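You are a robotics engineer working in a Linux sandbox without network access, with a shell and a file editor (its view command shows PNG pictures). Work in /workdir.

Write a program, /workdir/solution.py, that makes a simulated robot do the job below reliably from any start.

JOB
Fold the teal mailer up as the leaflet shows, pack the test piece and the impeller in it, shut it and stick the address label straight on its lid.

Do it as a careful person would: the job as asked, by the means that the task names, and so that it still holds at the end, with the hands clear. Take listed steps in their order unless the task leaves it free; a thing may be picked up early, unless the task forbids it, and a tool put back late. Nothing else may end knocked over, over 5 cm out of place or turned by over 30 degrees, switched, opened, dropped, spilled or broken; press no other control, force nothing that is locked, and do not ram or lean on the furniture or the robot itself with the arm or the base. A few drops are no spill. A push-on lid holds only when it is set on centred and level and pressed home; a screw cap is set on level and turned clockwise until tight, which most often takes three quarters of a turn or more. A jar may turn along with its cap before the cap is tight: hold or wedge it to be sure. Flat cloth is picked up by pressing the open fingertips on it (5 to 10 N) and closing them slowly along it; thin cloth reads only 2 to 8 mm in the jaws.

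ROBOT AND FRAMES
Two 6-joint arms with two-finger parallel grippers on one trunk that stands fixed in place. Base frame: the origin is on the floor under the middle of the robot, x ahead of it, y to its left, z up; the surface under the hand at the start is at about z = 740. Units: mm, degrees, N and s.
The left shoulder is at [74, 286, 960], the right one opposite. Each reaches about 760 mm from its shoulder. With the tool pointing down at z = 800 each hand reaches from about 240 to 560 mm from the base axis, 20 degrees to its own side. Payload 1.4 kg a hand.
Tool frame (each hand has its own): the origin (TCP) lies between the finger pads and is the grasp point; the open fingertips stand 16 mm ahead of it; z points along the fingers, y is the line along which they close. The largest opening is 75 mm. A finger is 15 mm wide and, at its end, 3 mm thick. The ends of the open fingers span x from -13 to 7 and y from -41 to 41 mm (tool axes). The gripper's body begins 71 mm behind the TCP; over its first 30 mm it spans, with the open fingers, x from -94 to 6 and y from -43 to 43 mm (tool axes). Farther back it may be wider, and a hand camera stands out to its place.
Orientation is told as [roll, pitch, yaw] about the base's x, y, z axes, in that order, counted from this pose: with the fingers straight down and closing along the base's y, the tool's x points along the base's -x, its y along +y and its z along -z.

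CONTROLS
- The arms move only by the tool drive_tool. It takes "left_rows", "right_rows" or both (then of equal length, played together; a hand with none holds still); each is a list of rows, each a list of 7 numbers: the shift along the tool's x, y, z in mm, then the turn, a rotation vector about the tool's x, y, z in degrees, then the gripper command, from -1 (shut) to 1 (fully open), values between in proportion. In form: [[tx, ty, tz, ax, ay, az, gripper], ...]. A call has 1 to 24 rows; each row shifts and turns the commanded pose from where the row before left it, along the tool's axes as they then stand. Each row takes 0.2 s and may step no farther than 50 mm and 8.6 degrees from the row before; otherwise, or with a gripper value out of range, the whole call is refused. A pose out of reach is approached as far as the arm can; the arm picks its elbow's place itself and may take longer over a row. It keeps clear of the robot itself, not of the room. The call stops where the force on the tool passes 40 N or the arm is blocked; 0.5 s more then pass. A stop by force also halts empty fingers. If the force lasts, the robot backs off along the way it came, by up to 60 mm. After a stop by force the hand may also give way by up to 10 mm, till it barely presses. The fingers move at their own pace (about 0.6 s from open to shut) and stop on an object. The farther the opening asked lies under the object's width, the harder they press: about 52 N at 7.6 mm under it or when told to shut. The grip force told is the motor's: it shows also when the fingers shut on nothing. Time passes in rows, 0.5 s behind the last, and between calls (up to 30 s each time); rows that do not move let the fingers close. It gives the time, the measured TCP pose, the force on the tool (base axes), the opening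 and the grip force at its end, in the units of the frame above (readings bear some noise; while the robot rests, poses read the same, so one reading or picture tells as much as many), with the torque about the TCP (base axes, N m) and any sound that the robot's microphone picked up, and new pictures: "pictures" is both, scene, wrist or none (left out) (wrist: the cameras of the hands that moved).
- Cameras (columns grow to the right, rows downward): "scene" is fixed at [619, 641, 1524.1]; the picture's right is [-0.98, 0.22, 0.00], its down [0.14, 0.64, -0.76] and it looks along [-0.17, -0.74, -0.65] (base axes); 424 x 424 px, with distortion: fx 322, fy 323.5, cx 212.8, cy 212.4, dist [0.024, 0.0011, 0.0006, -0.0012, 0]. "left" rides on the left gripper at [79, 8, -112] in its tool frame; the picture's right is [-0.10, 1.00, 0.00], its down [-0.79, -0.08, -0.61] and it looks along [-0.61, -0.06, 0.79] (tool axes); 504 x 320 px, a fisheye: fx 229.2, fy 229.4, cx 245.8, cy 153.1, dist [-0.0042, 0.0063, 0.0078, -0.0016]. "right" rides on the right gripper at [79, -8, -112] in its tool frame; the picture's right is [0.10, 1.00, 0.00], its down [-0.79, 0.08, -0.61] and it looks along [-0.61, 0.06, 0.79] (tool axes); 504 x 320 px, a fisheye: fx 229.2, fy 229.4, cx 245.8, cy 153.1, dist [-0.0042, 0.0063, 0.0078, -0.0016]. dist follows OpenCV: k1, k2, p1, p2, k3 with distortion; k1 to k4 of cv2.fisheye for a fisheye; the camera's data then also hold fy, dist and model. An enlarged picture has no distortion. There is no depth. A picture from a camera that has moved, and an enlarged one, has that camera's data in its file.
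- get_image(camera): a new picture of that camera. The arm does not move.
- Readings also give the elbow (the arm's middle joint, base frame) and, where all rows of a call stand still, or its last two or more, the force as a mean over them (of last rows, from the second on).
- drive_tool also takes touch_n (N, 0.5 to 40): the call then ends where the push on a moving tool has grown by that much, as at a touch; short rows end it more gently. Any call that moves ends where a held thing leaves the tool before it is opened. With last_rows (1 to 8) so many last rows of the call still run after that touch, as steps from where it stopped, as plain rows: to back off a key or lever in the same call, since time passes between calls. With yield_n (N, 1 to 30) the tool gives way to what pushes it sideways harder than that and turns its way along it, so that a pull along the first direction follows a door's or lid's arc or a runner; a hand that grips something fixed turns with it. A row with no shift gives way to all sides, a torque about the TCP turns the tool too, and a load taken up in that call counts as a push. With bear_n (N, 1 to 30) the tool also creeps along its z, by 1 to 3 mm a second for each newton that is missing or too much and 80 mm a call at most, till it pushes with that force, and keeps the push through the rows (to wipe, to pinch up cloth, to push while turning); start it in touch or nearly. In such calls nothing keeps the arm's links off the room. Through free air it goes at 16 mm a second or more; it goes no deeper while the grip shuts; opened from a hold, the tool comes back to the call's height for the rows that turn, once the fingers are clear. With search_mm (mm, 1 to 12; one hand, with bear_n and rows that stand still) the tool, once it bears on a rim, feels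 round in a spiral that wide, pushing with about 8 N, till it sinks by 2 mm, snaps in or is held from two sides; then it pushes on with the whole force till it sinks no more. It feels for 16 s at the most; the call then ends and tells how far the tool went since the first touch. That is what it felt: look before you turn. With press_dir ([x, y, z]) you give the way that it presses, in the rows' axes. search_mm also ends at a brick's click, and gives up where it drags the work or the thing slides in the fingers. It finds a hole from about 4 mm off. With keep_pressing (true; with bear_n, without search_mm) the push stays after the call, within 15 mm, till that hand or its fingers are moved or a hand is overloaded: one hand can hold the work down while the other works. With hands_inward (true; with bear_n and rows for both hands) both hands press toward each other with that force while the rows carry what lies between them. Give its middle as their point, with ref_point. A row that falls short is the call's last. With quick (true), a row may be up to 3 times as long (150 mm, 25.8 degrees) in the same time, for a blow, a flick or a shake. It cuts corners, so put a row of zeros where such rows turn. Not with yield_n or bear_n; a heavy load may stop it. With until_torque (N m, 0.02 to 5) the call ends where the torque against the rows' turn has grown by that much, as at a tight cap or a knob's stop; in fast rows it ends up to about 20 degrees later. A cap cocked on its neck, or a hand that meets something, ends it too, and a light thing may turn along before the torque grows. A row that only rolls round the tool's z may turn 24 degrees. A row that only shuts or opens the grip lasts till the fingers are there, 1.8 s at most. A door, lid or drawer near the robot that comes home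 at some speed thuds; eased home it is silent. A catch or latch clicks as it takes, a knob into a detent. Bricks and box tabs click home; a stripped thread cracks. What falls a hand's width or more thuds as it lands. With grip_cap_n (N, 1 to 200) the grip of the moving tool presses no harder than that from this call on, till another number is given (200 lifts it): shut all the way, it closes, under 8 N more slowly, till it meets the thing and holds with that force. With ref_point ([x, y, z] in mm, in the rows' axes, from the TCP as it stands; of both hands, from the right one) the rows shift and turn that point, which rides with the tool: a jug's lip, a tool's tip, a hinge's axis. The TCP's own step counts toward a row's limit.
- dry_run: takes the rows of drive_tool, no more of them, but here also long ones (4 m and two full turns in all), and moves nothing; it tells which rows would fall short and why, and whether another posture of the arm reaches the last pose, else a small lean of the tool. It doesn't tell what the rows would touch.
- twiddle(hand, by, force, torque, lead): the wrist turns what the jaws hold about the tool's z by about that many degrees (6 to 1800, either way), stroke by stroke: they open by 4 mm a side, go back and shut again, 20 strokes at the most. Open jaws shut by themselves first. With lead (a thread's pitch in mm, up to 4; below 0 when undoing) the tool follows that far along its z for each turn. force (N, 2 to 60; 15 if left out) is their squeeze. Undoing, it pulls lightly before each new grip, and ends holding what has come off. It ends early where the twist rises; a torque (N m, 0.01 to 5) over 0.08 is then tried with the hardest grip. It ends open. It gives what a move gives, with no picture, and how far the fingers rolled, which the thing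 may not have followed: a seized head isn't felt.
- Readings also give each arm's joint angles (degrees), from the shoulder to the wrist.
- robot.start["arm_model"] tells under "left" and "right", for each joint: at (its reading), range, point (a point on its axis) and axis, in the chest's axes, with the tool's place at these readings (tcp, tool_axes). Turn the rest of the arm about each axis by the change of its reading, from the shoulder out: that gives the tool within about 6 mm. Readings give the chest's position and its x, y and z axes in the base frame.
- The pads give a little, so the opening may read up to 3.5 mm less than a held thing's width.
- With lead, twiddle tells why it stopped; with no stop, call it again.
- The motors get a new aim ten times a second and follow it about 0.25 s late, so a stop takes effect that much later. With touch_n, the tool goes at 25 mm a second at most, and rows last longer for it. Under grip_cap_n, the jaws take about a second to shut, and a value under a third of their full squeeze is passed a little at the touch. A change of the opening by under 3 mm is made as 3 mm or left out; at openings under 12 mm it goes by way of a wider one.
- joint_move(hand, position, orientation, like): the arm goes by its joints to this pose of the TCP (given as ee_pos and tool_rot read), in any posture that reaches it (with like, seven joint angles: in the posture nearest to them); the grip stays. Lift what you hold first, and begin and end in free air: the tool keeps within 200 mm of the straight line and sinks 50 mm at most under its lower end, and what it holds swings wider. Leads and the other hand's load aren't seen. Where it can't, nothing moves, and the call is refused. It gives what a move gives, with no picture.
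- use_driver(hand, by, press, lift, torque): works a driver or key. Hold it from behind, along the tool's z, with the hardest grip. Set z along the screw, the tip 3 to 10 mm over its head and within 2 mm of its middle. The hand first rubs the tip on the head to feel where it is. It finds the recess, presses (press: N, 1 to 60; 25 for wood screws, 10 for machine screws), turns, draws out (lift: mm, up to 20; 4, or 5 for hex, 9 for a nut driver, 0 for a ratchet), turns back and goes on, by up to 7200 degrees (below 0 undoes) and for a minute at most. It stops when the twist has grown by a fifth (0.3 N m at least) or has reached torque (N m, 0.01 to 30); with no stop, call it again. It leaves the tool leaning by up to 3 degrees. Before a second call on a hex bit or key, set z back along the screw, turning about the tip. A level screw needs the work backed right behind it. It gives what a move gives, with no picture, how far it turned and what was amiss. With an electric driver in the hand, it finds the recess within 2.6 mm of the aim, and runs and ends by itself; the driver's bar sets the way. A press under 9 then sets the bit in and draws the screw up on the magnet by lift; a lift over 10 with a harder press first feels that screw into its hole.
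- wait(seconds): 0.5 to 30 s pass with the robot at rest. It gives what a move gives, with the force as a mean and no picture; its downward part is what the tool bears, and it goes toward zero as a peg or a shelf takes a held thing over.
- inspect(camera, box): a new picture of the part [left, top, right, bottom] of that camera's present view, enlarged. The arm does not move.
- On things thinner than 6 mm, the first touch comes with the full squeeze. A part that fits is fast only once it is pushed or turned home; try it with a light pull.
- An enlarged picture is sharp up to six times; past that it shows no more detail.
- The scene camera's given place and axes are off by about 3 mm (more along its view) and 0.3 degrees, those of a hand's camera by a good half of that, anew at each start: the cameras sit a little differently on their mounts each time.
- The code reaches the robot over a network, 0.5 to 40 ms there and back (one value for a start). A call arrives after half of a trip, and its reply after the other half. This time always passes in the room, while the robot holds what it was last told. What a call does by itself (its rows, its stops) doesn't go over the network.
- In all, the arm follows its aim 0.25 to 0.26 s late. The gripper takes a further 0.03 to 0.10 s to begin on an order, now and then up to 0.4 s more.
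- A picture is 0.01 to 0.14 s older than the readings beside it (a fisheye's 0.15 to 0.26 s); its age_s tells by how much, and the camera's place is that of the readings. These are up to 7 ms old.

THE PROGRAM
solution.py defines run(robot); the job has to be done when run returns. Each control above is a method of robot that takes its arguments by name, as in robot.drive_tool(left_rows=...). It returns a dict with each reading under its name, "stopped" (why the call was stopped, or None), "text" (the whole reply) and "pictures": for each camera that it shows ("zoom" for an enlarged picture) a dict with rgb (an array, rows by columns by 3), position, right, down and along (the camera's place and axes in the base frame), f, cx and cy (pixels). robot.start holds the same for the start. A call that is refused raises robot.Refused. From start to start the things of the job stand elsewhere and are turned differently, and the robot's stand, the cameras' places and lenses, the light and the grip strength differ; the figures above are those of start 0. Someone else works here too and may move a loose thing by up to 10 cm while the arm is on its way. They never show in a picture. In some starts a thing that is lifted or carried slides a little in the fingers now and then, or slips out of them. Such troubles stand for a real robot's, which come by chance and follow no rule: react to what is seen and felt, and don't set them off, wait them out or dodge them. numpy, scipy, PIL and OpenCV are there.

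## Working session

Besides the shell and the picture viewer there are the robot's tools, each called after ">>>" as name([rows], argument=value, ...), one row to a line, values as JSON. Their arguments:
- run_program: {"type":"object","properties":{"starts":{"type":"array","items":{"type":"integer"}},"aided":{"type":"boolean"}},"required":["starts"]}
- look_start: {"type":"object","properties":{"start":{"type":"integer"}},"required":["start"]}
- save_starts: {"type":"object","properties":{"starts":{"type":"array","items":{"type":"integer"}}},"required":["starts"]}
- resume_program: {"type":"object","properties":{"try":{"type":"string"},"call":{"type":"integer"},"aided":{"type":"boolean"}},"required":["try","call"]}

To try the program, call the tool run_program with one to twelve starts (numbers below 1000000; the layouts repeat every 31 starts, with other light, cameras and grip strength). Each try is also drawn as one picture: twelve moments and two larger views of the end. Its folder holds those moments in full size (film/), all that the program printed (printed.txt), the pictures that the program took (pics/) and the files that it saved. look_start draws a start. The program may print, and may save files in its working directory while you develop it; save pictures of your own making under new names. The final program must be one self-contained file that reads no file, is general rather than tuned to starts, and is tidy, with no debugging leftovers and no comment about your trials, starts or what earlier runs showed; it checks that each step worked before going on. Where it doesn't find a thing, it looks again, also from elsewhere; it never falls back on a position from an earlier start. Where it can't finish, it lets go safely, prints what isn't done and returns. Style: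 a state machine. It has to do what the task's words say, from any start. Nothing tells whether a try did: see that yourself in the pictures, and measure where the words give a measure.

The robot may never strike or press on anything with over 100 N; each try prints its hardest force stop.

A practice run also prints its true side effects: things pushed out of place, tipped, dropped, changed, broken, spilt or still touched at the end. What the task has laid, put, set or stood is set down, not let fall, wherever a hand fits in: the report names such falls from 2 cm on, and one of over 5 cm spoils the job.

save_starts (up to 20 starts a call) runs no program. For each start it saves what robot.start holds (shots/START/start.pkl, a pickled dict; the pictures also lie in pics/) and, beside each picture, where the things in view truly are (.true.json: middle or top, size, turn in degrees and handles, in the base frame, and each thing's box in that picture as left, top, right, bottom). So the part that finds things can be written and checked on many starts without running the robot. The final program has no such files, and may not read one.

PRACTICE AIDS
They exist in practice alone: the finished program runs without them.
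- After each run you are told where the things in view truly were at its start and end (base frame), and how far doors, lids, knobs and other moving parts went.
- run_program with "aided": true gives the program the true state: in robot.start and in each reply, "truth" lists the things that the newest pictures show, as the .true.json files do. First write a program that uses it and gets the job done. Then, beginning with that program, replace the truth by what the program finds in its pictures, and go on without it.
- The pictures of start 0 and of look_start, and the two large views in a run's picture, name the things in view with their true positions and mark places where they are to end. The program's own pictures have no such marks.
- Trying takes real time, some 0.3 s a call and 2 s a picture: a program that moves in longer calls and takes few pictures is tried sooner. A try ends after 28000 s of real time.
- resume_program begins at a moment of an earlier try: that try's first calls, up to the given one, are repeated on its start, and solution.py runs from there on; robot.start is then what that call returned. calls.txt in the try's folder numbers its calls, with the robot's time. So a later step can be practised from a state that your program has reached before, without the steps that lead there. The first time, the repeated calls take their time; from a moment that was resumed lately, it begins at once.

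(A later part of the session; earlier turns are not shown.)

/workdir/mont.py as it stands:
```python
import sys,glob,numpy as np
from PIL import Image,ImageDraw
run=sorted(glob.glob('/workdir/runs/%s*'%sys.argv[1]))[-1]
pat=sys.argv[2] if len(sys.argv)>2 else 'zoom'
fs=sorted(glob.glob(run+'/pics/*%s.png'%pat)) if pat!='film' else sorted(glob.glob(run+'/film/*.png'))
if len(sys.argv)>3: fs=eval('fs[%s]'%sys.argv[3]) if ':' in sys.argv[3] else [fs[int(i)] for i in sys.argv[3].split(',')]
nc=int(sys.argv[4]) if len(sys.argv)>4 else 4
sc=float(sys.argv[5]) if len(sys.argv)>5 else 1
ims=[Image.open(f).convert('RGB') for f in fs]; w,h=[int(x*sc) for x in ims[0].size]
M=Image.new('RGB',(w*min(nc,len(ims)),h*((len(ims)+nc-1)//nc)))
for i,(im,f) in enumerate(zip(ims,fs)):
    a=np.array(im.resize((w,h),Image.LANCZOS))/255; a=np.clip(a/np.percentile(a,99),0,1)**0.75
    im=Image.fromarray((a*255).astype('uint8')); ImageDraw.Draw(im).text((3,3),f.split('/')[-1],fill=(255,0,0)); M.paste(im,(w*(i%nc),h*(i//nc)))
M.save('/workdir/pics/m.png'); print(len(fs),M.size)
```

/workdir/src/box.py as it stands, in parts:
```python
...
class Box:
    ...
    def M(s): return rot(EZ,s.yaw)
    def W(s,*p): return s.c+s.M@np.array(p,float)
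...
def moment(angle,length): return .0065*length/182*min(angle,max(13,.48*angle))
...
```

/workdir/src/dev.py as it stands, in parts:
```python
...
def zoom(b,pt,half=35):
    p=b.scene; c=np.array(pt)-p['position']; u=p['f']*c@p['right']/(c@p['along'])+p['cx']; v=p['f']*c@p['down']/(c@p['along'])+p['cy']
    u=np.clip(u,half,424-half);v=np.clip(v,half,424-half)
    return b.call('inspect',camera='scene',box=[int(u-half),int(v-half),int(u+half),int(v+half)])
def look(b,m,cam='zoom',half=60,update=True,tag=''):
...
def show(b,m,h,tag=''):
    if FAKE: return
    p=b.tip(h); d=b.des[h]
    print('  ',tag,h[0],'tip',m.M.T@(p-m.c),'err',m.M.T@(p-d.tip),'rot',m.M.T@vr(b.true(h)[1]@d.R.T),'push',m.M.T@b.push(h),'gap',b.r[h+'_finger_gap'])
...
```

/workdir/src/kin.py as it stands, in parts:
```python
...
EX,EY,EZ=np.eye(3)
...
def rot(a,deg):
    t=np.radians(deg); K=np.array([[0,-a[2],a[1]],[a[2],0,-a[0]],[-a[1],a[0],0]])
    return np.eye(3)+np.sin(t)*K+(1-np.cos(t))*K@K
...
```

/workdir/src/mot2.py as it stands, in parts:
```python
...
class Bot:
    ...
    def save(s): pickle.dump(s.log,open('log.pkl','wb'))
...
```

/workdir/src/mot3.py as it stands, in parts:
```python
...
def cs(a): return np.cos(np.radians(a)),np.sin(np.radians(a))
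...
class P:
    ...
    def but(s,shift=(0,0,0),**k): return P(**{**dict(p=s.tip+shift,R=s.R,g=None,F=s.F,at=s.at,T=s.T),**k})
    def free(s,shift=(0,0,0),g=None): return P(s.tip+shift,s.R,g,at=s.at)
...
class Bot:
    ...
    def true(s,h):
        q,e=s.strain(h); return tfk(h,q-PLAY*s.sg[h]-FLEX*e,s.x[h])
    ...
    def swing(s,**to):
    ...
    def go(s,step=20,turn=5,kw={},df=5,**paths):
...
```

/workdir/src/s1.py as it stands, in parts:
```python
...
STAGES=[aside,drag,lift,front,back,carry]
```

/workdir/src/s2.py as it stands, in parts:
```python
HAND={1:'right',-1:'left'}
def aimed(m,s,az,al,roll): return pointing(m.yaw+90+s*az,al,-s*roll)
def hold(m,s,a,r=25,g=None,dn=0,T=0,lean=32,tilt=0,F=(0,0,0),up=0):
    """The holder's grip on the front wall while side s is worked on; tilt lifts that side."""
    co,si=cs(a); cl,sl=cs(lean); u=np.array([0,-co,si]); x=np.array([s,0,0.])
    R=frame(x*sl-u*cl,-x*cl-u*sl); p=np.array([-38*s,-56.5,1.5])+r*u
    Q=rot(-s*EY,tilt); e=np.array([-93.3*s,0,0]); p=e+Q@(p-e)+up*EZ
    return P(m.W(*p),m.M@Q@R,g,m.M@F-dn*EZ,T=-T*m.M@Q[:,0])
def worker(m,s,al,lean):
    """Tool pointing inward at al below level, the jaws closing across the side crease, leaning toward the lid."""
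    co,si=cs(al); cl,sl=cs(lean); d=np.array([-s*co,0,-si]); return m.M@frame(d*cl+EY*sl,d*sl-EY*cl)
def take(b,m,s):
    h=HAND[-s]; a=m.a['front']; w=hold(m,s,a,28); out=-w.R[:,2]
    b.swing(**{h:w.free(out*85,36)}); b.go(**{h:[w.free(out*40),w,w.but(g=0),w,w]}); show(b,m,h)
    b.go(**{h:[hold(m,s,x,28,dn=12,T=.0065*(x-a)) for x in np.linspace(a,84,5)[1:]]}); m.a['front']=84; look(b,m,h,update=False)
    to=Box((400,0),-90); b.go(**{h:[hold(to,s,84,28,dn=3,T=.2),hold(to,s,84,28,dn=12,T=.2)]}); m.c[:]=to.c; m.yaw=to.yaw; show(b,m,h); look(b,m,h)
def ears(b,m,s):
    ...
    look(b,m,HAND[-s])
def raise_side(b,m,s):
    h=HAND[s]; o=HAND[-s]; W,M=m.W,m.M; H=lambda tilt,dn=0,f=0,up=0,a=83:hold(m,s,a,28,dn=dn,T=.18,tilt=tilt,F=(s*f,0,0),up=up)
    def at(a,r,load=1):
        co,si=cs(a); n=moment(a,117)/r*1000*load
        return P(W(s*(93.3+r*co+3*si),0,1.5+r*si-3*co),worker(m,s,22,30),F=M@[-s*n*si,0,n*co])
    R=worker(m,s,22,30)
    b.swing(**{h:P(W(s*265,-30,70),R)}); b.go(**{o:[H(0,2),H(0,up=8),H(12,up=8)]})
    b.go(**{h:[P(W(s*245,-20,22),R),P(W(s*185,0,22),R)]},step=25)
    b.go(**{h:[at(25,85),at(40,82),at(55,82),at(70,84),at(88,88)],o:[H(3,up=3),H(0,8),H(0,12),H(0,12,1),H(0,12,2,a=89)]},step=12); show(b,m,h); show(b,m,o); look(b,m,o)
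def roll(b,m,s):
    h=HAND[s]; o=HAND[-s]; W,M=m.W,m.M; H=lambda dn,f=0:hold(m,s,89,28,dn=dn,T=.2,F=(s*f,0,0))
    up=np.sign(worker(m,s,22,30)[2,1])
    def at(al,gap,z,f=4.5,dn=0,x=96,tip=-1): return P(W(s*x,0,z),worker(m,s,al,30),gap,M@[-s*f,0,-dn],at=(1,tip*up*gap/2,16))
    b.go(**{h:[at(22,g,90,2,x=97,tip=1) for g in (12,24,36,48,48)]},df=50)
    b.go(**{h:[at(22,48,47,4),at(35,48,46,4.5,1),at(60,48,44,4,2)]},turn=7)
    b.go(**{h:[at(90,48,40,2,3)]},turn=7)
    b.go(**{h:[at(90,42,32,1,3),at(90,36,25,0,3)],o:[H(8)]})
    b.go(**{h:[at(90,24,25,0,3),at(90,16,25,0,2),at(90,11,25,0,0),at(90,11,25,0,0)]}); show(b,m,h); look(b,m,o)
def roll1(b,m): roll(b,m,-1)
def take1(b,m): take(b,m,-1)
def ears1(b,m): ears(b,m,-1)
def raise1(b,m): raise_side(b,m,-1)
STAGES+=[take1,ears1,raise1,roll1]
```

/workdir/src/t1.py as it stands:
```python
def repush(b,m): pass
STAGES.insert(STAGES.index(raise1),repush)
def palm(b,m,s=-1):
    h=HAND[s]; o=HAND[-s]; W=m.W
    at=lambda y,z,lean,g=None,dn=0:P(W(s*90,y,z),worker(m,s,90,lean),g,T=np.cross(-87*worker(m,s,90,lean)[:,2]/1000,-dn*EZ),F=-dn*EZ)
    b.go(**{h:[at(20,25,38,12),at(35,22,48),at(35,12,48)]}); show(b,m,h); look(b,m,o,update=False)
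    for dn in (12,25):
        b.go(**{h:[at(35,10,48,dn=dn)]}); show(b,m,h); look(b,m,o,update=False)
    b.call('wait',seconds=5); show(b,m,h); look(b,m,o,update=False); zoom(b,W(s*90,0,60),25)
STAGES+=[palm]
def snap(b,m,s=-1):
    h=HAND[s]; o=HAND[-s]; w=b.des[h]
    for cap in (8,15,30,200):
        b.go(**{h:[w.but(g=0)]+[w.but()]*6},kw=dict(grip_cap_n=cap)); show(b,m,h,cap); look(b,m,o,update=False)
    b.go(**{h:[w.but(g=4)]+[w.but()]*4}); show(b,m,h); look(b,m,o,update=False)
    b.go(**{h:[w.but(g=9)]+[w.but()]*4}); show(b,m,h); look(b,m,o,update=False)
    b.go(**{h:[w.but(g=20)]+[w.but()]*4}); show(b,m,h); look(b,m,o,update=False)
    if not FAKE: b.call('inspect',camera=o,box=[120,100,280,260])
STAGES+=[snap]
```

>>> resume_program(try="runs/038_start22", call=91, aided=true)

```text
start 22: the program ran to its end; ended at 195 s after 15 calls; force stops 0; side effects: sp box front is still touched; sp box left inner is still touched; sp box left roll is still touched; picture: runs/039_start22/film.png
truly, at the start (base frame, mm): teal mailer middle [433.0, -12.0, 741.0], turned -180.0 degrees; test piece middle [264.0, 212.0, 749.0], turned 80.0 degrees; teal mailer inside top [433.0, -16.0, 743.0], turned -180.0 degrees; impeller middle [492.0, 318.0, 749.0], turned -51.0 degrees; address label middle [363.0, -390.0, 815.0], turned -90.0 degrees; teal mailer right lid wing middle [328.0, -187.0, 741.0], turned to 0.0 degrees (shut 90.0, open 0.0); teal mailer lid middle [433.0, -187.0, 741.0], turned to -0.0 degrees (shut 90.0, open 0.0); teal mailer right back ear middle [318.0, -99.0, 741.0], turned to 0.0 degrees (shut 90.0, open 0.0); teal mailer back wall middle [433.0, -100.0, 741.0], turned to -0.0 degrees (shut 90.0, open 0.0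); teal mailer tuck flap middle [433.0, -269.0, 741.0], turned to -0.0 degrees (shut 90.0, open 0.0); teal mailer right outer wall middle [308.0, -12.0, 741.0], turned to -0.0 degrees (shut 90.0, open 0.0); teal mailer left lid wing middle [538.0, -187.0, 741.0], turned to 0.0 degrees (shut 90.0, open 0.0); teal mailer right front ear middle [318.0, 74.0, 741.0], turned to -0.0 degrees (shut 90.0, open 0.0); label feeder middle [401.0, -390.0, 777.0], turned -90.0 degrees; teal mailer right wall top middle [273.0, -12.0, 741.0], turned to 0.0 degrees (shut 90.0, open 0.0); teal mailer right inner wall middle [239.0, -12.0, 741.0], turned to 0.0 degrees (shut 90.0, open 0.0)
truly, at the end (base frame, mm): teal mailer middle [403.0, -23.0, 742.0], turned -95.0 degrees; test piece middle [425.0, 478.0, 749.0], turned -169.0 degrees; teal mailer inside top [407.0, -23.0, 743.0], turned -95.0 degrees; impeller middle [518.0, 448.0, 749.0], turned 10.0 degrees; address label middle [363.0, -390.0, 815.0], turned -90.0 degrees; teal mailer left outer wall middle [411.0, 71.0, 773.0], turned to 89.7 degrees (shut 90.0, open 0.0); teal mailer left inner wall middle [410.0, 59.0, 778.0], turned to 111.6 degrees (shut 90.0, open 0.0); teal mailer left front ear middle [378.0, 70.0, 773.0], turned to 89.5 degrees (shut 90.0, open 0.0); teal mailer left wall top middle [411.0, 68.0, 806.0], turned to 57.6 degrees (shut 90.0, open 0.0); teal mailer left back ear middle [446.0, 64.0, 775.0], turned to 89.5 degrees (shut 90.0, open 0.0); teal mailer front wall middle [345.0, -18.0, 773.0], turned to 87.9 degrees (shut 90.0, open 0.0); teal mailer right front ear middle [336.0, -132.0, 772.0], turned to -0.2 degrees (shut 90.0, open 0.0); teal mailer right outer wall middle [392.0,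 -147.0, 742.0], turned to 0.7 degrees (shut 90.0, open 0.0); teal mailer back wall middle [464.0, -28.0, 773.0], turned to 81.7 degrees (shut 90.0, open 0.0); teal mailer left lid wing middle [485.0, 76.0, 859.0], turned to 0.1 degrees (shut 90.0, open 0.0); teal mailer right wall top middle [389.0, -182.0, 742.0], turned to 1.2 degrees (shut 90.0, open 0.0)
truly, parts that move: teal mailer right lid wing turns from 90 (shut) to 0 (open) degrees: 0 at the start, 0 to 0.4 on the way, 0.4 at the end; teal mailer lid turns from 90 (shut) to 0 (open) degrees: -0 at the start, -0 to 0.1 on the way, 0.1 at the end; teal mailer right back ear turns from 90 (shut) to 0 (open) degrees: 0 at the start, -3.9 to 0 on the way, -3.9 at the end; teal mailer back wall turns from 90 (shut) to 0 (open) degrees: -0 at the start, -0 to 83.3 on the way, 81.7 at the end; teal mailer tuck flap turns from 90 (shut) to 0 (open) degrees: -0 at the start, -0 to -0 on the way, -0 at the end; teal mailer right outer wall turns from 90 (shut) to 0 (open) degrees: -0 at the start, -0 to 2.5 on the way, 0.7 at the end; teal mailer left lid wing turns from 90 (shut) to 0 (open) degrees: 0 at the start, 0 to 0.1 on the way, 0.1 at the end; teal mailer right front ear turns from 90 (shut) to 0 (open) degrees: -0 at the start, -0.3 to -0 on the way, -0.2 at the end
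   8 l tip [-77.3  25.9   8.3] err [12.7 -9.1 -1.7] rot [-0.1  0.1 -3.9] push [ -0.9   7.8 -25.8] gap 9.0
  t=184 box [402.0, -23.0, 742.0] -95.0 tilt 0 front=88 back=81 outer+=1 top+=1 fear-=90 bear-=90 outer-=90 top-=59 inner-=120
   15 l tip [-77.3  25.9   8.3] err [12.7 -9.1 -1.7] rot [-0.1  0.1 -3.9] push [ -0.9   7.8 -25.8] gap 8.8
  t=186 box [402.0, -23.0, 742.0] -95.0 tilt 0 front=88 back=82 outer+=1 top+=1 fear-=90 bear-=90 outer-=90 top-=59 inner-=120
   30 l tip [-77.5  25.9   8.3] err [12.5 -9.1 -1.7] rot [-0.1  0.1 -3.9] push [ -0.9   7.7 -25.7] gap 8.6
  t=188 box [402.0, -23.0, 742.0] -95.0 tilt 0 front=88 back=82 outer+=1 top+=1 fear-=90 bear-=90 outer-=90 top-=60 inner-=120
   200 l tip [-77.6  25.9   8.3] err [12.4 -9.1 -1.7] rot [-0.1  0.2 -3.9] push [ -0.9   7.8 -25.9] gap 8.4
  t=190 box [403.0, -23.0, 742.0] -95.0 tilt 0 front=88 back=82 outer+=1 top+=1 fear-=90 bear-=90 outer-=90 top-=60 inner-=120
    l tip [-77.6  25.9   8.3] err [12.4 -9.1 -1.7] rot [-0.1  0.2 -3.9] push [ -0.9   7.8 -25.9] gap 8.6
  t=192 box [403.0, -23.0, 742.0] -95.0 tilt 0 front=88 back=82 outer+=1 top+=1 fear-=90 bear-=90 outer-=90 top-=60 inner-=120
    l tip [-77.8  25.9   8.4] err [12.2 -9.1 -1.6] rot [-0.  -0.2 -3.7] push [ -1.1   7.3 -25.2] gap 10.0
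  t=193 box [403.0, -23.0, 742.0] -95.0 tilt 0 front=88 back=82 outer+=1 top+=1 fear-=90 bear-=90 outer-=90 top-=60 inner-=120
    l tip [-72.4  25.3   8.2] err [17.6 -9.7 -1.8] rot [-0.3 -1.3 -3.7] push [ -1.6   7.5 -24.8] gap 19.6
  t=195 box [403.0, -23.0, 742.0] -95.0 tilt 0 front=88 back=82 outer+=1 top+=1 fear-=90 bear-=90 outer-=90 top-=58 inner-=112
== mark snap call 106
```

```bash
cd /workdir && python3 - <<'E'
s=open('src/t1.py').read(); s=s[:s.index('def snap')]
s+='''def upright(b,m,s=-1):
    h=HAND[s]; o=HAND[-s]; w=b.des[h]; W=m.W
    b.go(**{h:[w.but(g=0)]+[w.but()]*6},kw=dict(grip_cap_n=25)); look(b,m,o)
    v=hold(m,s,88,28); b.go(**{o:[v,v.but(g=30),v,v.free(-v.R[:,2]*70)]}); look(b,m,o,update=False)
    R=aimed(m,-s,98,22,90)
    def at(a,f=0):
        co,si=cs(a); return P(W(-s*74,56.5+52*co+8*si,1.5+52*si),R,F=m.M@[0,-f,0])
    v=at(65); b.swing(**{o:v.free(m.M@[-s*140,-60,70],0)}); b.go(**{o:[v.free(m.M@[-s*110,25,30]),v.free(m.M@[0,10,0]),at(78,1),at(90,5)]},step=20); show(b,m,o); look(b,m,h,update=False)
    b.go(**{o:[at(91,9)]}); show(b,m,o); look(b,m,h,update=False)
    b.go(**{h:[w.but(g=10)]+[w.but()]*4}); show(b,m,h); look(b,m,h,update=False)
    b.go(**{h:[w.but(g=0)]+[w.but()]*6},kw=dict(grip_cap_n=8)); show(b,m,h); look(b,m,h,update=False); look(b,m,update=False)
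STAGES+=[upright]
'''
open('src/t1.py','w').write(s)
E
python3 dv.py s1,s2,t1 038:palm | tail -12
```

```text
  ~ right wing+:edge+7 | upright v=at(65); b.swing(**{o:v.free(m.M@[-s*140,-60,70],0)}); b.go
s*110,25,30]),v.free(m.M@[0,10,0]),at(78,1),at(90,5)]},step=20); show(b,m,o); look(b,m,h,update=False)
                                                            ~~~~^^^^^^^^^^^^^^^^^^^^^^^^^^^^^^^^^^^^^^^^^^^^^^^^^^^^^^^^^^^^^^^^^^^^^^^^^^^^^^^^^^^
  File "solution.py", line 147, in go
    f=k/m; q=s.joints(h,P(a0+(t.tip-a0)*f,a.R@rv(vr(a.R.T@t.R)*f),at=t.at))
             ~~~~~~~~^^^^^^^^^^^^^^^^^^^^^^^^^^^^^^^^^^^^^^^^^^^^^^^^^^^^^^
  File "solution.py", line 123, in joints
    if margin(q)<0: raise RuntimeError(f'reach {h} {w.tip} {q}')
                    ^^^^^^^^^^^^^^^^^^^^^^^^^^^^^^^^^^^^^^^^^^^^
RuntimeError: reach right [ 496.7 -195.   818.6] [ -6.   78.7  38.5  89.   27.1 -34.3]

robot time 7
```

```bash
cd /workdir && sed -i 's/aimed(m,-s,98,22,90)/aimed(m,-s,94,14,90)/; s/\[-s\*110,25,30\]/[-s*90,18,20]/' src/t1.py; python3 dv.py s1,s2,t1 038:palm | tail -9
```

```text
  ~ left fear-:rail+0 outer-:rail-3 top-:body+6 inner-:rail+4 table:fing-41 | upright b.go(**{h:[w.but(g=0)]+[w.but()]*6},kw=dict(grip_cap_n=25));
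  ~ right fear+:fing+2 | upright v=hold(m,s,88,28); b.go(**{o:[v,v.but(g=30),v,v.free(-v.R[:,
  ! arm 82 body 128 joint 0 {'right': array([ 411.7, -225. ,  858.6])}
  ! arm 138 body 153 joint 2 {'right': array([450.5, -85. , 793.5])}
  ~ right bear+:fing-3 wing+:fing-4 | upright v=at(65); b.swing(**{o:v.free(m.M@[-s*140,-60,70],0)}); b.go
  ~ left fear-:rail+0 outer-:rail-3 top-:body+6 inner-:rail+4 table:fing-42 | upright b.go(**{h:[w.but(g=10)]+[w.but()]*4}); show(b,m,h); look(b,m
  ~ left fear-:rail+0 outer-:rail-3 top-:body+6 inner-:rail+4 table:fing-41 | upright b.go(**{h:[w.but(g=0)]+[w.but()]*6},kw=dict(grip_cap_n=8)); 
== mark upright call 98
robot time 15
```

>>> resume_program(try="runs/038_start22", call=91, aided=true)

```text
start 22: the program ran to its end; ended at 199 s after 14 calls; force stops 0; side effects: sp box back is still touched; sp box left side is still touched; sp box left inner is still touched; sp box front is still touched; sp box left roll is still touched; picture: runs/040_start22/film.png
truly, at the start (base frame, mm): teal mailer middle [433.0, -12.0, 741.0], turned -180.0 degrees; test piece middle [264.0, 212.0, 749.0], turned 80.0 degrees; teal mailer inside top [433.0, -16.0, 743.0], turned -180.0 degrees; impeller middle [492.0, 318.0, 749.0], turned -51.0 degrees; address label middle [363.0, -390.0, 815.0], turned -90.0 degrees; teal mailer right lid wing middle [328.0, -187.0, 741.0], turned to 0.0 degrees (shut 90.0, open 0.0); teal mailer lid middle [433.0, -187.0, 741.0], turned to -0.0 degrees (shut 90.0, open 0.0); teal mailer right back ear middle [318.0, -99.0, 741.0], turned to 0.0 degrees (shut 90.0, open 0.0); teal mailer back wall middle [433.0, -100.0, 741.0], turned to -0.0 degrees (shut 90.0, open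 0.0); teal mailer tuck flap middle [433.0, -269.0, 741.0], turned to -0.0 degrees (shut 90.0, open 0.0); teal mailer right outer wall middle [308.0, -12.0, 741.0], turned to -0.0 degrees (shut 90.0, open 0.0); teal mailer left lid wing middle [538.0, -187.0, 741.0], turned to 0.0 degrees (shut 90.0, open 0.0); teal mailer right front ear middle [318.0, 74.0, 741.0], turned to -0.0 degrees (shut 90.0, open 0.0); label feeder middle [401.0, -390.0, 777.0], turned -90.0 degrees; teal mailer right wall top middle [273.0, -12.0, 741.0], turned to 0.0 degrees (shut 90.0, open 0.0); teal mailer right inner wall middle [239.0, -12.0, 741.0], turned to 0.0 degrees (shut 90.0, open 0.0)
truly, at the end (base frame, mm): teal mailer middle [393.0, -26.0, 742.0], turned -101.0 degrees; test piece middle [425.0, 478.0, 749.0], turned -169.0 degrees; teal mailer inside top [397.0, -27.0, 743.0], turned -101.0 degrees; impeller middle [518.0, 448.0, 749.0], turned 10.0 degrees; address label middle [363.0, -390.0, 815.0], turned -90.0 degrees; teal mailer left outer wall middle [411.0, 66.0, 773.0], turned to 90.4 degrees (shut 90.0, open 0.0); teal mailer left inner wall middle [410.0, 60.0, 777.0], turned to 118.7 degrees (shut 90.0, open 0.0); teal mailer left front ear middle [378.0, 69.0, 772.0], turned to 90.0 degrees (shut 90.0, open 0.0); teal mailer left back ear middle [441.0, 56.0, 772.0], turned to 90.0 degrees (shut 90.0, open 0.0); teal mailer left wall top middle [410.0, 62.0, 806.0], turned to 60.9 degrees (shut 90.0, open 0.0); teal mailer right back ear middle [427.0, -150.0, 772.0], turned to -1.5 degrees (shut 90.0, open 0.0); teal mailer right lid wing middle [427.0, -140.0, 860.0], turned to 0.4 degrees (shut 90.0, open 0.0); teal mailer back wall middle [448.0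, -37.0, 773.0], turned to 89.9 degrees (shut 90.0, open 0.0); teal mailer right outer wall middle [369.0, -148.0, 742.0], turned to 0.3 degrees (shut 90.0, open 0.0); teal mailer lid middle [448.0, -37.0, 860.0], turned to 0.3 degrees (shut 90.0, open 0.0); teal mailer front wall middle [336.0, -15.0, 773.0], turned to 88.2 degrees (shut 90.0, open 0.0)
truly, parts that move: teal mailer right lid wing turns from 90 (shut) to 0 (open) degrees: 0 at the start, 0 to 0.4 on the way, 0.4 at the end; teal mailer lid turns from 90 (shut) to 0 (open) degrees: -0 at the start, -0 to 0.3 on the way, 0.3 at the end; teal mailer right back ear turns from 90 (shut) to 0 (open) degrees: 0 at the start, -3.9 to 0.3 on the way, -1.5 at the end; teal mailer back wall turns from 90 (shut) to 0 (open) degrees: -0 at the start, -0 to 89.9 on the way, 89.9 at the end; teal mailer tuck flap turns from 90 (shut) to 0 (open) degrees: -0 at the start, -0 to -0 on the way, -0 at the end; teal mailer right outer wall turns from 90 (shut) to 0 (open) degrees: -0 at the start, -0 to 0.7 on the way, 0.3 at the end; teal mailer left lid wing turns from 90 (shut) to 0 (open) degrees: 0 at the start, 0 to 0.1 on the way, 0.1 at the end; teal mailer right front ear turns from 90 (shut) to 0 (open) degrees: -0 at the start, -0.2 to -0 on the way, -0.2 at the end
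  t=184 box [402.0, -23.0, 742.0] -95.0 tilt 0 front=88 back=81 bear+=-4 outer+=1 top+=1 fear-=90 bear-=90 outer-=90 top-=59 inner-=121
  t=187 box [403.0, -23.0, 742.0] -95.0 tilt 0 front=88 back=82 outer+=1 top+=1 fear-=90 bear-=90 outer-=90 top-=60 inner-=120
    r tip [76.1 71.6 46.4] err [ 2.1  7.1 -7.1] rot [ 1.  -1.  -0.7] push [-0.1 -6.6  0.3] gap 0.0
  t=194 box [402.0, -23.0, 742.0] -96.0 tilt 0 front=88 back=82 outer+=1 top+=1 fear-=90 bear-=90 outer-=90 top-=60 inner-=120
    r tip [77.  70.2 45.8] err [ 3.   6.6 -7.7] rot [ 1. -1. -1.] push [  0.1 -11.3  -0.2] gap 0.0
  t=195 box [400.0, -24.0, 742.0] -97.0 tilt 0 front=88 back=82 bear+=-1 outer+=1 top+=1 fear-=90 bear-=90 outer-=90 top-=60 inner-=119
    l tip [-86.6   1.8   7.7] err [16.7 -8.2 -2.3] rot [-0.8 -0.8 -5. ] push [ -2.    5.8 -22.7] gap 12.8
  t=196 box [393.0, -26.0, 742.0] -101.0 tilt 0 front=88 back=90 bear+=-2 fear-=90 bear-=90 outer-=90 top-=60 inner-=119
    l tip [-85.3   1.7   7.5] err [18.  -8.4 -2.5] rot [-0.8 -0.7 -5.5] push [ -2.    6.4 -23.4] gap 11.0
  t=199 box [393.0, -26.0, 742.0] -101.0 tilt 0 front=88 back=90 bear+=-2 fear-=90 bear-=90 outer-=90 top-=61 inner-=119
  t=199 box [393.0, -26.0, 742.0] -101.0 tilt 0 front=88 back=90 bear+=-2 fear-=90 bear-=90 outer-=90 top-=61 inner-=119
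== mark upright call 105
```

```bash
cd /workdir && python3 - <<'E'
import json,glob
for f in glob.glob('shots/22/pics/*scene.true.json'):
    for t in json.load(open(f))['things']:
        if 'right' in t['name'] or t['name'] in('teal mailer','teal mailer inside'): print({k:v for k,v in t.items() if k!='box'})
E
ls runs/040_start22/pics runs/039_start22/pics | grep png; python3 mont.py 040 left -2: 2 1.2; cp pics/m.png pics/m0.png; python3 mont.py 040 zoom -1: 1 1; python3 -c "
from PIL import Image
import glob
a=Image.open('pics/m0.png');b=Image.open('pics/m.png');c=Image.open(sorted(glob.glob('runs/039_start22/pics/*zoom.png'))[-1]);M=Image.new('RGB',(a.width,a.height+max(b.height,c.height)));M.paste(a,(0,0));M.paste(b,(0,a.height));M.paste(c,(b.width,a.height));M.save('pics/m.png')"
```

```text
{'name': 'teal mailer', 'centre': [433.0, -12.0, 741.0], 'size': [186.0, 113.0, 3.0], 'yaw': -180.0, 'tilt': 0, 'foot_top_z': [740.0, 743.0]}
{'name': 'teal mailer inside', 'top': [433.0, -16.0, 743.0], 'size': [142.0, 86.0], 'yaw': -180.0}
{'name': 'teal mailer right lid wing', 'centre': [328.0, -187.0, 741.0], 'handles': [[305.0, -198.0, 741.0]], 'moves': 'turns', 'axis': [0.0, 1.0, 0.0], 'pivot': [351.0, -185.0, 741.0], 'now': 0.0, 'shut_open': [90.0, 0.0]}
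{'name': 'teal mailer right back ear', 'centre': [318.0, -99.0, 741.0], 'handles': [[299.0, -95.0, 741.0]], 'moves': 'turns', 'axis': [0.0, 1.0, 0.0], 'pivot': [343.0, -101.0, 741.0], 'now': 0.0, 'shut_open': [90.0, 0.0]}
{'name': 'teal mailer right outer wall', 'centre': [308.0, -12.0, 741.0], 'moves': 'turns', 'axis': [0.0, 1.0, 0.0], 'pivot': [340.0, -12.0, 741.0], 'now': -0.0, 'shut_open': [90.0, 0.0]}
{'name': 'teal mailer right front ear', 'centre': [318.0, 74.0, 741.0], 'handles': [[298.0, 70.0, 741.0]], 'moves': 'turns', 'axis': [0.0, 1.0, 0.0], 'pivot': [343.0, 77.0, 741.0], 'now': -0.0, 'shut_open': [90.0, 0.0]}
{'name': 'teal mailer right wall top', 'centre': [273.0, -12.0, 741.0], 'moves': 'turns', 'axis': [0.0, 1.0, 0.0], 'pivot': [277.0, -12.0, 741.0], 'now': 0.0, 'shut_open': [90.0, 0.0]}
{'name': 'teal mailer right inner wall', 'centre': [239.0, -12.0, 741.0], 'handles': [[216.0, -12.0, 741.0]], 'moves': 'turns', 'axis': [0.0, 1.0, 0.0], 'pivot': [270.0, -12.0, 741.0], 'now': 0.0, 'shut_open': [90.0, 0.0]}
124_zoom.png
127_right.png
129_right.png
131_right.png
133_right.png
135_right.png
137_right.png
140_right.png
141_zoom.png
125_zoom.png
127_right.png
129_right.png
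133_left.png
135_left.png
137_left.png
139_left.png
140_zoom.png
2 (1208, 384)
1 (424, 424)
```

View /workdir/pics/m.png

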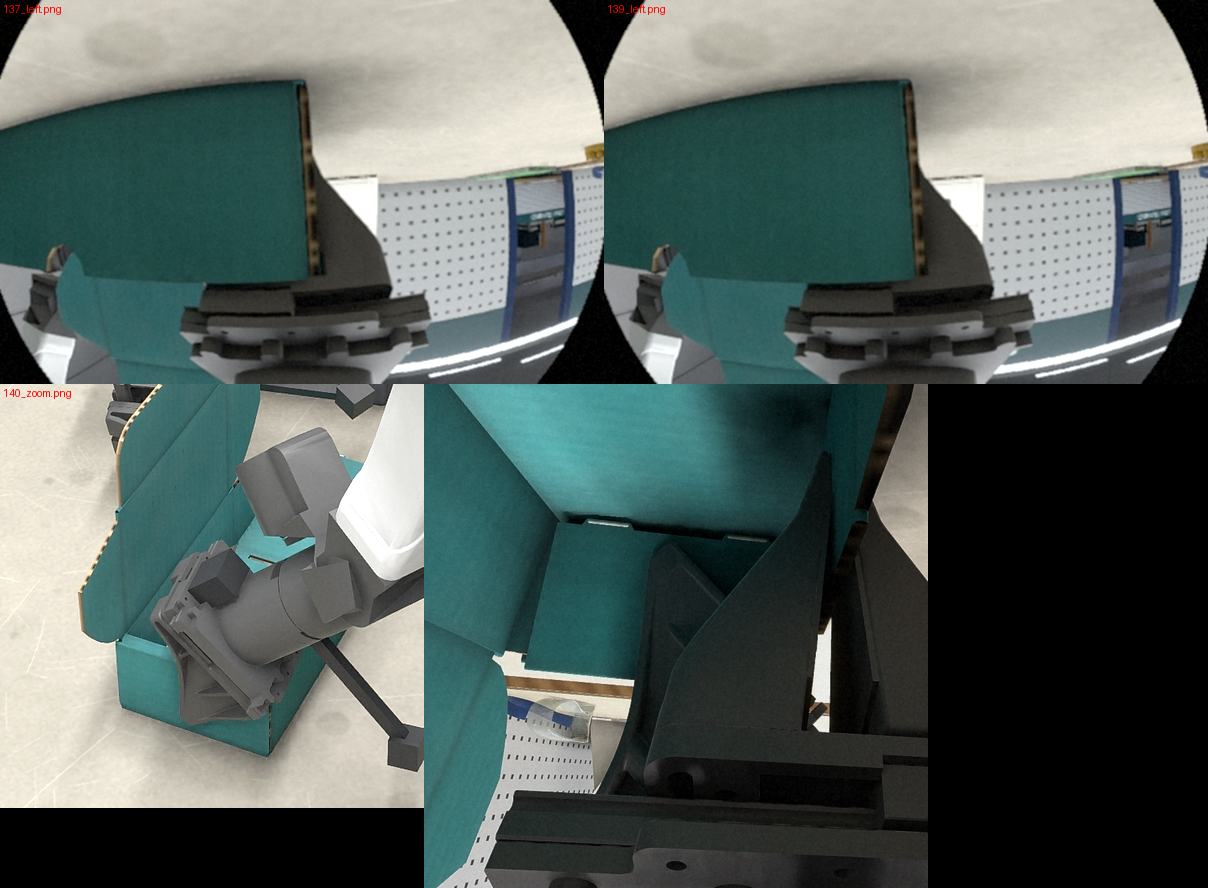

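```bash
cd /workdir && python3 - <<'E'
s=open('src/s2.py').read()
a=s.index("def roll(b"); c=s.index("def roll1")
s=s[:a]+'''def roll(b,m,s):
    h=HAND[s]; o=HAND[-s]; W,M=m.W,m.M; H=lambda dn,f=0:hold(m,s,89,28,dn=dn,T=.2,F=(s*f,0,0))
    up=np.sign(worker(m,s,22,30)[2,1])
    def at(al,gap,z,f=4.5,dn=0,x=96,tip=-1,y=0,lean=30,palm=0):
        R=worker(m,s,al,lean); return P(W(s*x,y,z),R,gap,M@[-s*f,0,-dn-palm],at=(1,tip*up*gap/2,16),T=np.cross(-.091*R[:,2],-palm*EZ))
    b.go(**{h:[at(22,g,90,2,x=97,tip=1) for g in (12,24,36,48,48)]},df=50)
    b.go(**{h:[at(22,48,47,4),at(35,48,46,4.5,1),at(60,48,44,4,2),at(90,48,40,2,3,y=15,lean=38),at(90,42,32,1,3,y=28,lean=44),at(90,36,25,0,3,y=38,lean=48)]},turn=7); show(b,m,h); look(b,m,o,update=False)
    k=dict(y=38,lean=48)
    b.go(**{h:[at(90,26,20,0,3,**k),at(90,26,10,0,3,**k),at(90,26,8,0,2,palm=10,**k)],o:[H(6)]}); show(b,m,h); look(b,m,o,update=False)
    b.go(**{h:[at(90,26,6,0,2,palm=25,**k)]}); show(b,m,h); look(b,m,o,update=False)
    b.go(**{h:[at(90,g,6,0,0,palm=25,**k) for g in (20,14,10,10)]}); w=b.des[h]; show(b,m,h); look(b,m,o,update=False)
    b.go(**{h:[w.but(g=0),w.but(),w.but()]}); show(b,m,h); look(b,m,o,update=False)
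'''+s[c:]
open('src/s2.py','w').write(s)
open('src/t1.py','w').write('')
E
python3 dv.py s1,s2 038:raise1 | tail -12
```

```text
resume runs/038_start22 call 76
  ~ left fear-:fing+3 outer-:fing-4 top-:fing-4 inner-:body-14 | roll b.go(**{h:[at(22,48,47,4),at(35,48,46,4.5,1),at(60,48,44,4,2
  ~ left floor:fing-4 front:body-13 fear-:body-10 bear-:edge+4 outer-:body-16 top-:body-22 inner-:body-28 table:fing-17 | roll b.go(**{h:[at(90,26,20,0,3,**k),at(90,26,10,0,3,**k),at(90,2
  ~ right fear+:fing+5 | roll b.go(**{h:[at(90,26,20,0,3,**k),at(90,26,10,0,3,**k),at(90,2
  ~ left floor:fing-2 front:body-14 fear-:body-11 bear-:edge+1 outer-:body-20 top-:body-22 inner-:body-23 table:fing-52 | roll b.go(**{h:[at(90,26,6,0,2,palm=25,**k)]}); show(b,m,h); look
  ~ left front:body+7 fear-:rail-5 bear-:edge+5 outer-:rail-6 top-:body-2 inner-:fore-23 table:fing-40 | roll b.go(**{h:[at(90,g,6,0,0,palm=25,**k) for g in (20,14,10,10)
  ~ left fear-:rail-2 outer-:rail-2 top-:rail+0 inner-:fore-23 table:fing-36 | roll b.go(**{h:[w.but(g=0),w.but(),w.but()]}); show(b,m,h); look(
== mark roll1 call 82
robot time 11
```

>>> resume_program(try="runs/038_start22", call=76, aided=true)

```text
start 22: the program ran to its end; ended at 172 s after 6 calls; force stops 1, the hardest at 40 N; side effects: sp box front is still touched; sp box left side is still touched; sp box left inner is still touched; sp box left roll is still touched; picture: runs/041_start22/film.png
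truly, at the start (base frame, mm): teal mailer middle [433.0, -12.0, 741.0], turned -180.0 degrees; test piece middle [264.0, 212.0, 749.0], turned 80.0 degrees; teal mailer inside top [433.0, -16.0, 743.0], turned -180.0 degrees; impeller middle [492.0, 318.0, 749.0], turned -51.0 degrees; address label middle [363.0, -390.0, 815.0], turned -90.0 degrees; teal mailer right lid wing middle [328.0, -187.0, 741.0], turned to 0.0 degrees (shut 90.0, open 0.0); teal mailer lid middle [433.0, -187.0, 741.0], turned to -0.0 degrees (shut 90.0, open 0.0); teal mailer right back ear middle [318.0, -99.0, 741.0], turned to 0.0 degrees (shut 90.0, open 0.0); teal mailer back wall middle [433.0, -100.0, 741.0], turned to -0.0 degrees (shut 90.0, open 0.0); teal mailer tuck flap middle [433.0, -269.0, 741.0], turned to -0.0 degrees (shut 90.0, open 0.0); teal mailer right outer wall middle [308.0, -12.0, 741.0], turned to -0.0 degrees (shut 90.0, open 0.0); teal mailer left lid wing middle [538.0, -187.0, 741.0], turned to 0.0 degrees (shut 90.0, open 0.0); teal mailer right front ear middle [318.0, 74.0, 741.0], turned to -0.0 degrees (shut 90.0, open 0.0); label feeder middle [401.0, -390.0, 777.0], turned -90.0 degrees; teal mailer right wall top middle [273.0, -12.0, 741.0], turned to 0.0 degrees (shut 90.0, open 0.0); teal mailer right inner wall middle [239.0, -12.0, 741.0], turned to 0.0 degrees (shut 90.0, open 0.0)
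truly, at the end (base frame, mm): teal mailer middle [390.0, -15.0, 742.0], turned -92.0 degrees; test piece middle [425.0, 478.0, 749.0], turned -169.0 degrees; teal mailer inside top [394.0, -15.0, 743.0], turned -92.0 degrees; impeller middle [518.0, 448.0, 749.0], turned 10.0 degrees; address label middle [363.0, -390.0, 815.0], turned -90.0 degrees; teal mailer left inner wall middle [392.0, 64.0, 780.0], turned to 108.0 degrees (shut 90.0, open 0.0); teal mailer left outer wall middle [393.0, 79.0, 774.0], turned to 89.2 degrees (shut 90.0, open 0.0); teal mailer left back ear middle [431.0, 74.0, 777.0], turned to 89.3 degrees (shut 90.0, open 0.0); teal mailer left wall top middle [393.0, 77.0, 807.0], turned to 52.8 degrees (shut 90.0, open 0.0); teal mailer left front ear middle [361.0, 76.0, 772.0], turned to 89.5 degrees (shut 90.0, open 0.0); teal mailer front wall middle [333.0, -13.0, 773.0], turned to 89.4 degrees (shut 90.0, open 0.0); teal mailer right front ear middle [330.0, -128.0, 772.0], turned to -0.2 degrees (shut 90.0, open 0.0); teal mailer back wall middle [453.0, -17.0, 773.0], turned to 78.7 degrees (shut 90.0, open 0.0); teal mailer right outer wall middle [386.0, -140.0, 742.0], turned to 0.8 degrees (shut 90.0, open 0.0); teal mailer left lid wing middle [472.0, 88.0, 858.0], turned to 0.1 degrees (shut 90.0, open 0.0); teal mailer right wall top middle [385.0, -174.0, 743.0], turned to 1.2 degrees (shut 90.0, open 0.0)
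truly, parts that move: teal mailer right lid wing turns from 90 (shut) to 0 (open) degrees: 0 at the start, 0 to 0.4 on the way, 0.4 at the end; teal mailer lid turns from 90 (shut) to 0 (open) degrees: -0 at the start, -0 to 0.1 on the way, 0.1 at the end; teal mailer right back ear turns from 90 (shut) to 0 (open) degrees: 0 at the start, -3.9 to 0 on the way, -3.9 at the end; teal mailer back wall turns from 90 (shut) to 0 (open) degrees: -0 at the start, -0 to 83.3 on the way, 78.7 at the end; teal mailer tuck flap turns from 90 (shut) to 0 (open) degrees: -0 at the start, -0 to -0 on the way, -0 at the end; teal mailer right outer wall turns from 90 (shut) to 0 (open) degrees: -0 at the start, -0 to 2.5 on the way, 0.8 at the end; teal mailer left lid wing turns from 90 (shut) to 0 (open) degrees: 0 at the start, 0 to 0.1 on the way, 0.1 at the end; teal mailer right front ear turns from 90 (shut) to 0 (open) degrees: -0 at the start, -0.3 to -0 on the way, -0.2 at the end
    l tip [-94.5  24.   16.7] err [  1.5 -14.   -8.3] rot [-3.1  0.1 -1.6] push [-0.8  2.3 -2.4] gap 36.2
  t=169 box [387.0, -10.0, 741.0] -91.0 tilt 0 front=91 back=78 outer+=1 top+=1 fear-=90 bear-=92 outer-=90 top-=52 inner-=101
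    l tip [-87.3  27.   13.5] err [  8.7 -11.    5.5] rot [-2.7 -1.  -2.6] push [ -0.4   5.6 -10.8] gap 27.6
  t=170 box [389.0, -14.0, 742.0] -92.0 tilt 0 front=90 back=78 outer+=1 top+=1 fear-=90 bear-=89 outer-=89 top-=51 inner-=109
in run
    for f in todo: f(b,m); mark(b,m,f.__name__)
                   ~^^^^^
  File "solution.py", line 385, in roll1
    def roll1(b,m): roll(b,m,-1)
                    ~~~~^^^^^^^^
  File "solution.py", line 382, in roll
    b.go(**{h:[at(90,26,6,0,2,palm=25,**k)]}); show(b,m,h); look(b,m,o,update=False)
    ~~~~^^^^^^^^^^^^^^^^^^^^^^^^^^^^^^^^^^^^^
  File "solution.py", line 150, in go
    return s.play(seq,kw)
           ~~~~~~^^^^^^^^
  File "solution.py", line 169, in play
    raise RuntimeError(str(bad))
RuntimeError: ['stopped in row 5 (left hand): the force on the tool passed its limit at 40 N (the readings are from after the stop); the commanded pose is now the measured one']
```

```bash
cd /workdir && python3 - <<'E'
s=open('src/s2.py').read()
a=s.index("def raise_side(b")
s=s[:a]+'''def clasping(m,s,turn=0,tilt=0,up=0,g=None,F=(0,0,0),z=8,y=3,lean=33):
    """The grip on the ear tips or the finished wall of side s; turn leans it with the back wall, tilt lifts the other side."""
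    e=np.array([0,56.5,1.5]); Q=rot(EX,turn); p=e+Q@(np.array([s*90,y,z])-e)
    e=np.array([s*93.3,0,0]); T=rot(s*EY,tilt); p=e+T@(p-e)+up*EZ
    return P(m.W(*p),m.M@T@Q@m.M.T@worker(m,s,90,lean),g,m.M@F)
def clasp(b,m,s):
    h=HAND[s]; o=HAND[-s]; H=lambda f=0:hold(m,s,90,28,dn=10,T=.23,F=(0,f,0))
    a=m.a['back']-91; w=clasping(m,s,a,y=1); out=-w.R[:,2]
    b.swing(**{h:w.free(out*65,30)}); b.go(**{h:[w.free(out*20),w],o:[H()]}); show(b,m,h)
    b.go(**{h:[w.but(g=0),w,w,w,w,w]},kw=dict(grip_cap_n=9)); look(b,m,h,update=False)
    b.go(**{h:[clasping(m,s,a,y=1,F=(0,-4,-8)),clasping(m,s,0,y=1,F=(0,-6,-14))],o:[H(4),H(5)]},step=4); show(b,m,h); look(b,m,o,update=False)
    b.go(**{h:[clasping(m,s,0,y=1,F=(0,-8,-20))],o:[H(7)]}); show(b,m,h); look(b,m,o,update=False)
    w=b.des[h]; b.go(**{h:[w.but(g=0),w,w]},kw=dict(grip_cap_n=200)); b.go(**{h:[w.but(F=-8*EZ)],o:[H()]}); show(b,m,h)
    v=hold(m,s,90,28); b.go(**{o:[v,v.but(g=30),v,v.free(-v.R[:,2]*70)]}); look(b,m,h); look(b,m,o)
def raise_side(b,m,s):
    h=HAND[s]; o=HAND[-s]; W,M=m.W,m.M; H=lambda tilt,dn=0,f=0,up=0:clasping(m,-s,0,tilt,up,F=(s*f,0,-dn))
    def at(a,r,load=1):
        co,si=cs(a); n=moment(a,117)/r*1000*load
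        return P(W(s*(93.3+r*co+3*si),0,1.5+r*si-3*co),worker(m,s,22,30),F=M@[-s*n*si,0,n*co])
    R=worker(m,s,22,30)
    b.swing(**{h:P(W(s*265,-30,70),R)}); b.go(**{o:[H(0,2),H(0,up=4),H(12,up=4)]}); look(b,m,h,update=False)
    b.go(**{h:[P(W(s*245,-20,22),R),P(W(s*185,0,22),R)]},step=25)
    b.go(**{h:[at(25,85),at(40,82),at(55,82),at(70,84),at(88,88)],o:[H(3,up=3),H(0,4),H(0,8),H(0,8,1),H(0,8,2)]},step=12); show(b,m,h); show(b,m,o); look(b,m,o)
def roll(b,m,s):
    h=HAND[s]; o=HAND[-s]; W,M=m.W,m.M; H=lambda dn,f=0:clasping(m,-s,F=(s*f,0,-dn))
    up=np.sign(worker(m,s,22,30)[2,1])
    def at(al,gap,z,f=4.5,dn=0,x=96,tip=-1,y=0,lean=30): return P(W(s*x,y,z),worker(m,s,al,lean),gap,M@[-s*f,0,-dn],at=(1,tip*up*gap/2,16))
    b.go(**{h:[at(22,g,90,2,x=97,tip=1) for g in (12,24,36,48,48)]},df=50)
    b.go(**{h:[at(22,48,47,4),at(35,48,46,4.5,1),at(60,48,44,4,2),at(90,48,40,2,3)],o:[H(8,4),H(8,4),H(8,4),H(8,2)]},turn=7); show(b,m,h); look(b,m,o,update=False)
    b.go(**{h:[at(90,42,32,1,3),at(90,36,25,0,3)],o:[H(8)]}); show(b,m,h); look(b,m,o,update=False)
    b.go(**{h:[at(90,24,25,0,3),at(90,16,25,0,2),at(90,12,25,0,0),at(90,12,25,0,0)]}); show(b,m,h); look(b,m,o,update=False)
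    w=b.des[h]; b.go(**{h:[w.but(g=0),w.but(),w.but()]}); show(b,m,h); look(b,m,o,update=False)
def take1(b,m): take(b,m,-1)
def ears1(b,m): ears(b,m,-1)
def clasp1(b,m): clasp(b,m,-1)
def ears2(b,m): ears(b,m,1)
def raise1(b,m): raise_side(b,m,1)
def roll1(b,m): roll(b,m,1)
STAGES+=[take1,ears1,clasp1,ears2,raise1,roll1]
'''
open('src/s2.py','w').write(s)
E
python3 dv.py s1,s2 035:ears1
```

```text
resume runs/035_start22 call 65
  ~ left lid:edge+3 wing-:edge+3 | clasp b.swing(**{h:w.free(out*65,30)}); b.go(**{h:[w.free(out*20),
  ~ right fear+:rail+7 | clasp b.swing(**{h:w.free(out*65,30)}); b.go(**{h:[w.free(out*20),
  ~ left lid:edge+3 fear-:fing+5 bear-:edge+7 wing-:edge+3 | clasp b.go(**{h:[w.but(g=0),w,w,w,w,w]},kw=dict(grip_cap_n=9)); lo
  ! arm 36 body -5 joint 45 {'left': array([398.6,  87. , 748. ]), 'right': array([338.8, -40. , 769.5])}
  ~ left front:body-1 fear-:fing-4 bear-:edge+4 outer-:edge+2 top-:edge+9 table:fing-7 | clasp b.go(**{h:[clasping(m,s,a,y=1,F=(0,-4,-8)),clasping(m,s,0,y=
  ~ right fear+:fing-4 | clasp b.go(**{h:[clasping(m,s,a,y=1,F=(0,-4,-8)),clasping(m,s,0,y=
  ! arm 35 body -30 joint 43 {'left': array([398.6,  87. , 748. ]), 'right': array([338.8, -40. , 769.5])}
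  ~ left front:rail+2 fear-:rail-4 outer-:edge+9 table:fing-14 | clasp b.go(**{h:[clasping(m,s,0,y=1,F=(0,-8,-20))],o:[H(7)]}); sho
  ~ right fear+:fing-4 | clasp b.go(**{h:[clasping(m,s,0,y=1,F=(0,-8,-20))],o:[H(7)]}); sho
  ! arm 36 body -30 joint 43 {'left': array([398.6,  87. , 748. ])}
  ~ left front:rail+7 fear-:rail+8 table:fing-14 | clasp w=b.des[h]; b.go(**{h:[w.but(g=0),w,w]},kw=dict(grip_cap_n=2
  ! arm 37 body -7 joint 45 {'left': array([398.6,  87. , 748. ]), 'right': array([338.8, -40. , 769.5])}
  ~ left front:body-1 fear-:rail-4 outer-:edge+3 top-:edge+5 table:fing-10 | clasp w=b.des[h]; b.go(**{h:[w.but(g=0),w,w]},kw=dict(grip_cap_n=2
  ~ right fear+:fing-4 | clasp w=b.des[h]; b.go(**{h:[w.but(g=0),w,w]},kw=dict(grip_cap_n=2
  ~ right fear+:fing-1 | clasp v=hold(m,s,90,28); b.go(**{o:[v,v.but(g=30),v,v.free(-v.R[:,
== mark clasp1 call 73
  ! arm 62 body 1 joint 22 {'right': array([ 306.5, -173.3,  800.7])}
  ! arm 75 body 0 joint 22 {'right': array([369. , -62. , 762.1])}
  ~ right fear+:fing+2 | ears b.go(**{h:[w]+[at(a) for a in range(20,141,20)]},step=14,tur
  ~ right fear+:fing-4 | ears w=at(105,load=0); m.a[name]=82; b.go(**{h:[w,at(70,load=0),a
  ~ right bear+:fing+8 | ears b.go(**{h:[w]+[at(a) for a in range(20,141,20)]},step=14,tur
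  ~ right bear+:fing+0 | ears w=at(105,load=0); m.a[name]=82; b.go(**{h:[w,at(70,load=0),a
== mark ears2 call 81
  ~ left fear-:fing-4 bear-:edge+1 | raise_side b.swing(**{h:P(W(s*265,-30,70),R)}); b.go(**{o:[H(0,2),H(0,u
  ~ right table:rail+3 | raise_side b.go(**{h:[P(W(s*245,-20,22),R),P(W(s*185,0,22),R)]},step=25
  ~ left floor:fing+6 fear-:fing-4 bear-:edge+3 outer-:fing+5 table:fing+8 | raise_side b.go(**{h:[at(25,85),at(40,82),at(55,82),at(70,84),at(88,88)
== mark raise1 call 85
  ~ right fear+:fing-2 | roll b.go(**{h:[at(22,48,47,4),at(35,48,46,4.5,1),at(60,48,44,4,2
  ~ left floor:fing+8 fear-:fing-3 bear-:edge+3 outer-:fing+8 | roll b.go(**{h:[at(22,48,47,4),at(35,48,46,4.5,1),at(60,48,44,4,2
  ~ left floor:fing+8 front:rail+0 fear-:edge+0 outer-:fing+5 table:fing+8 | roll b.go(**{h:[at(90,42,32,1,3),at(90,36,25,0,3)],o:[H(8)]}); sh
  ~ right fear+:fing+5 | roll b.go(**{h:[at(90,24,25,0,3),at(90,16,25,0,2),at(90,12,25,0,0
  ~ right fear+:fing+0 | roll w=b.des[h]; b.go(**{h:[w.but(g=0),w.but(),w.but()]}); show(b
== mark roll1 call 90
robot time 55
```

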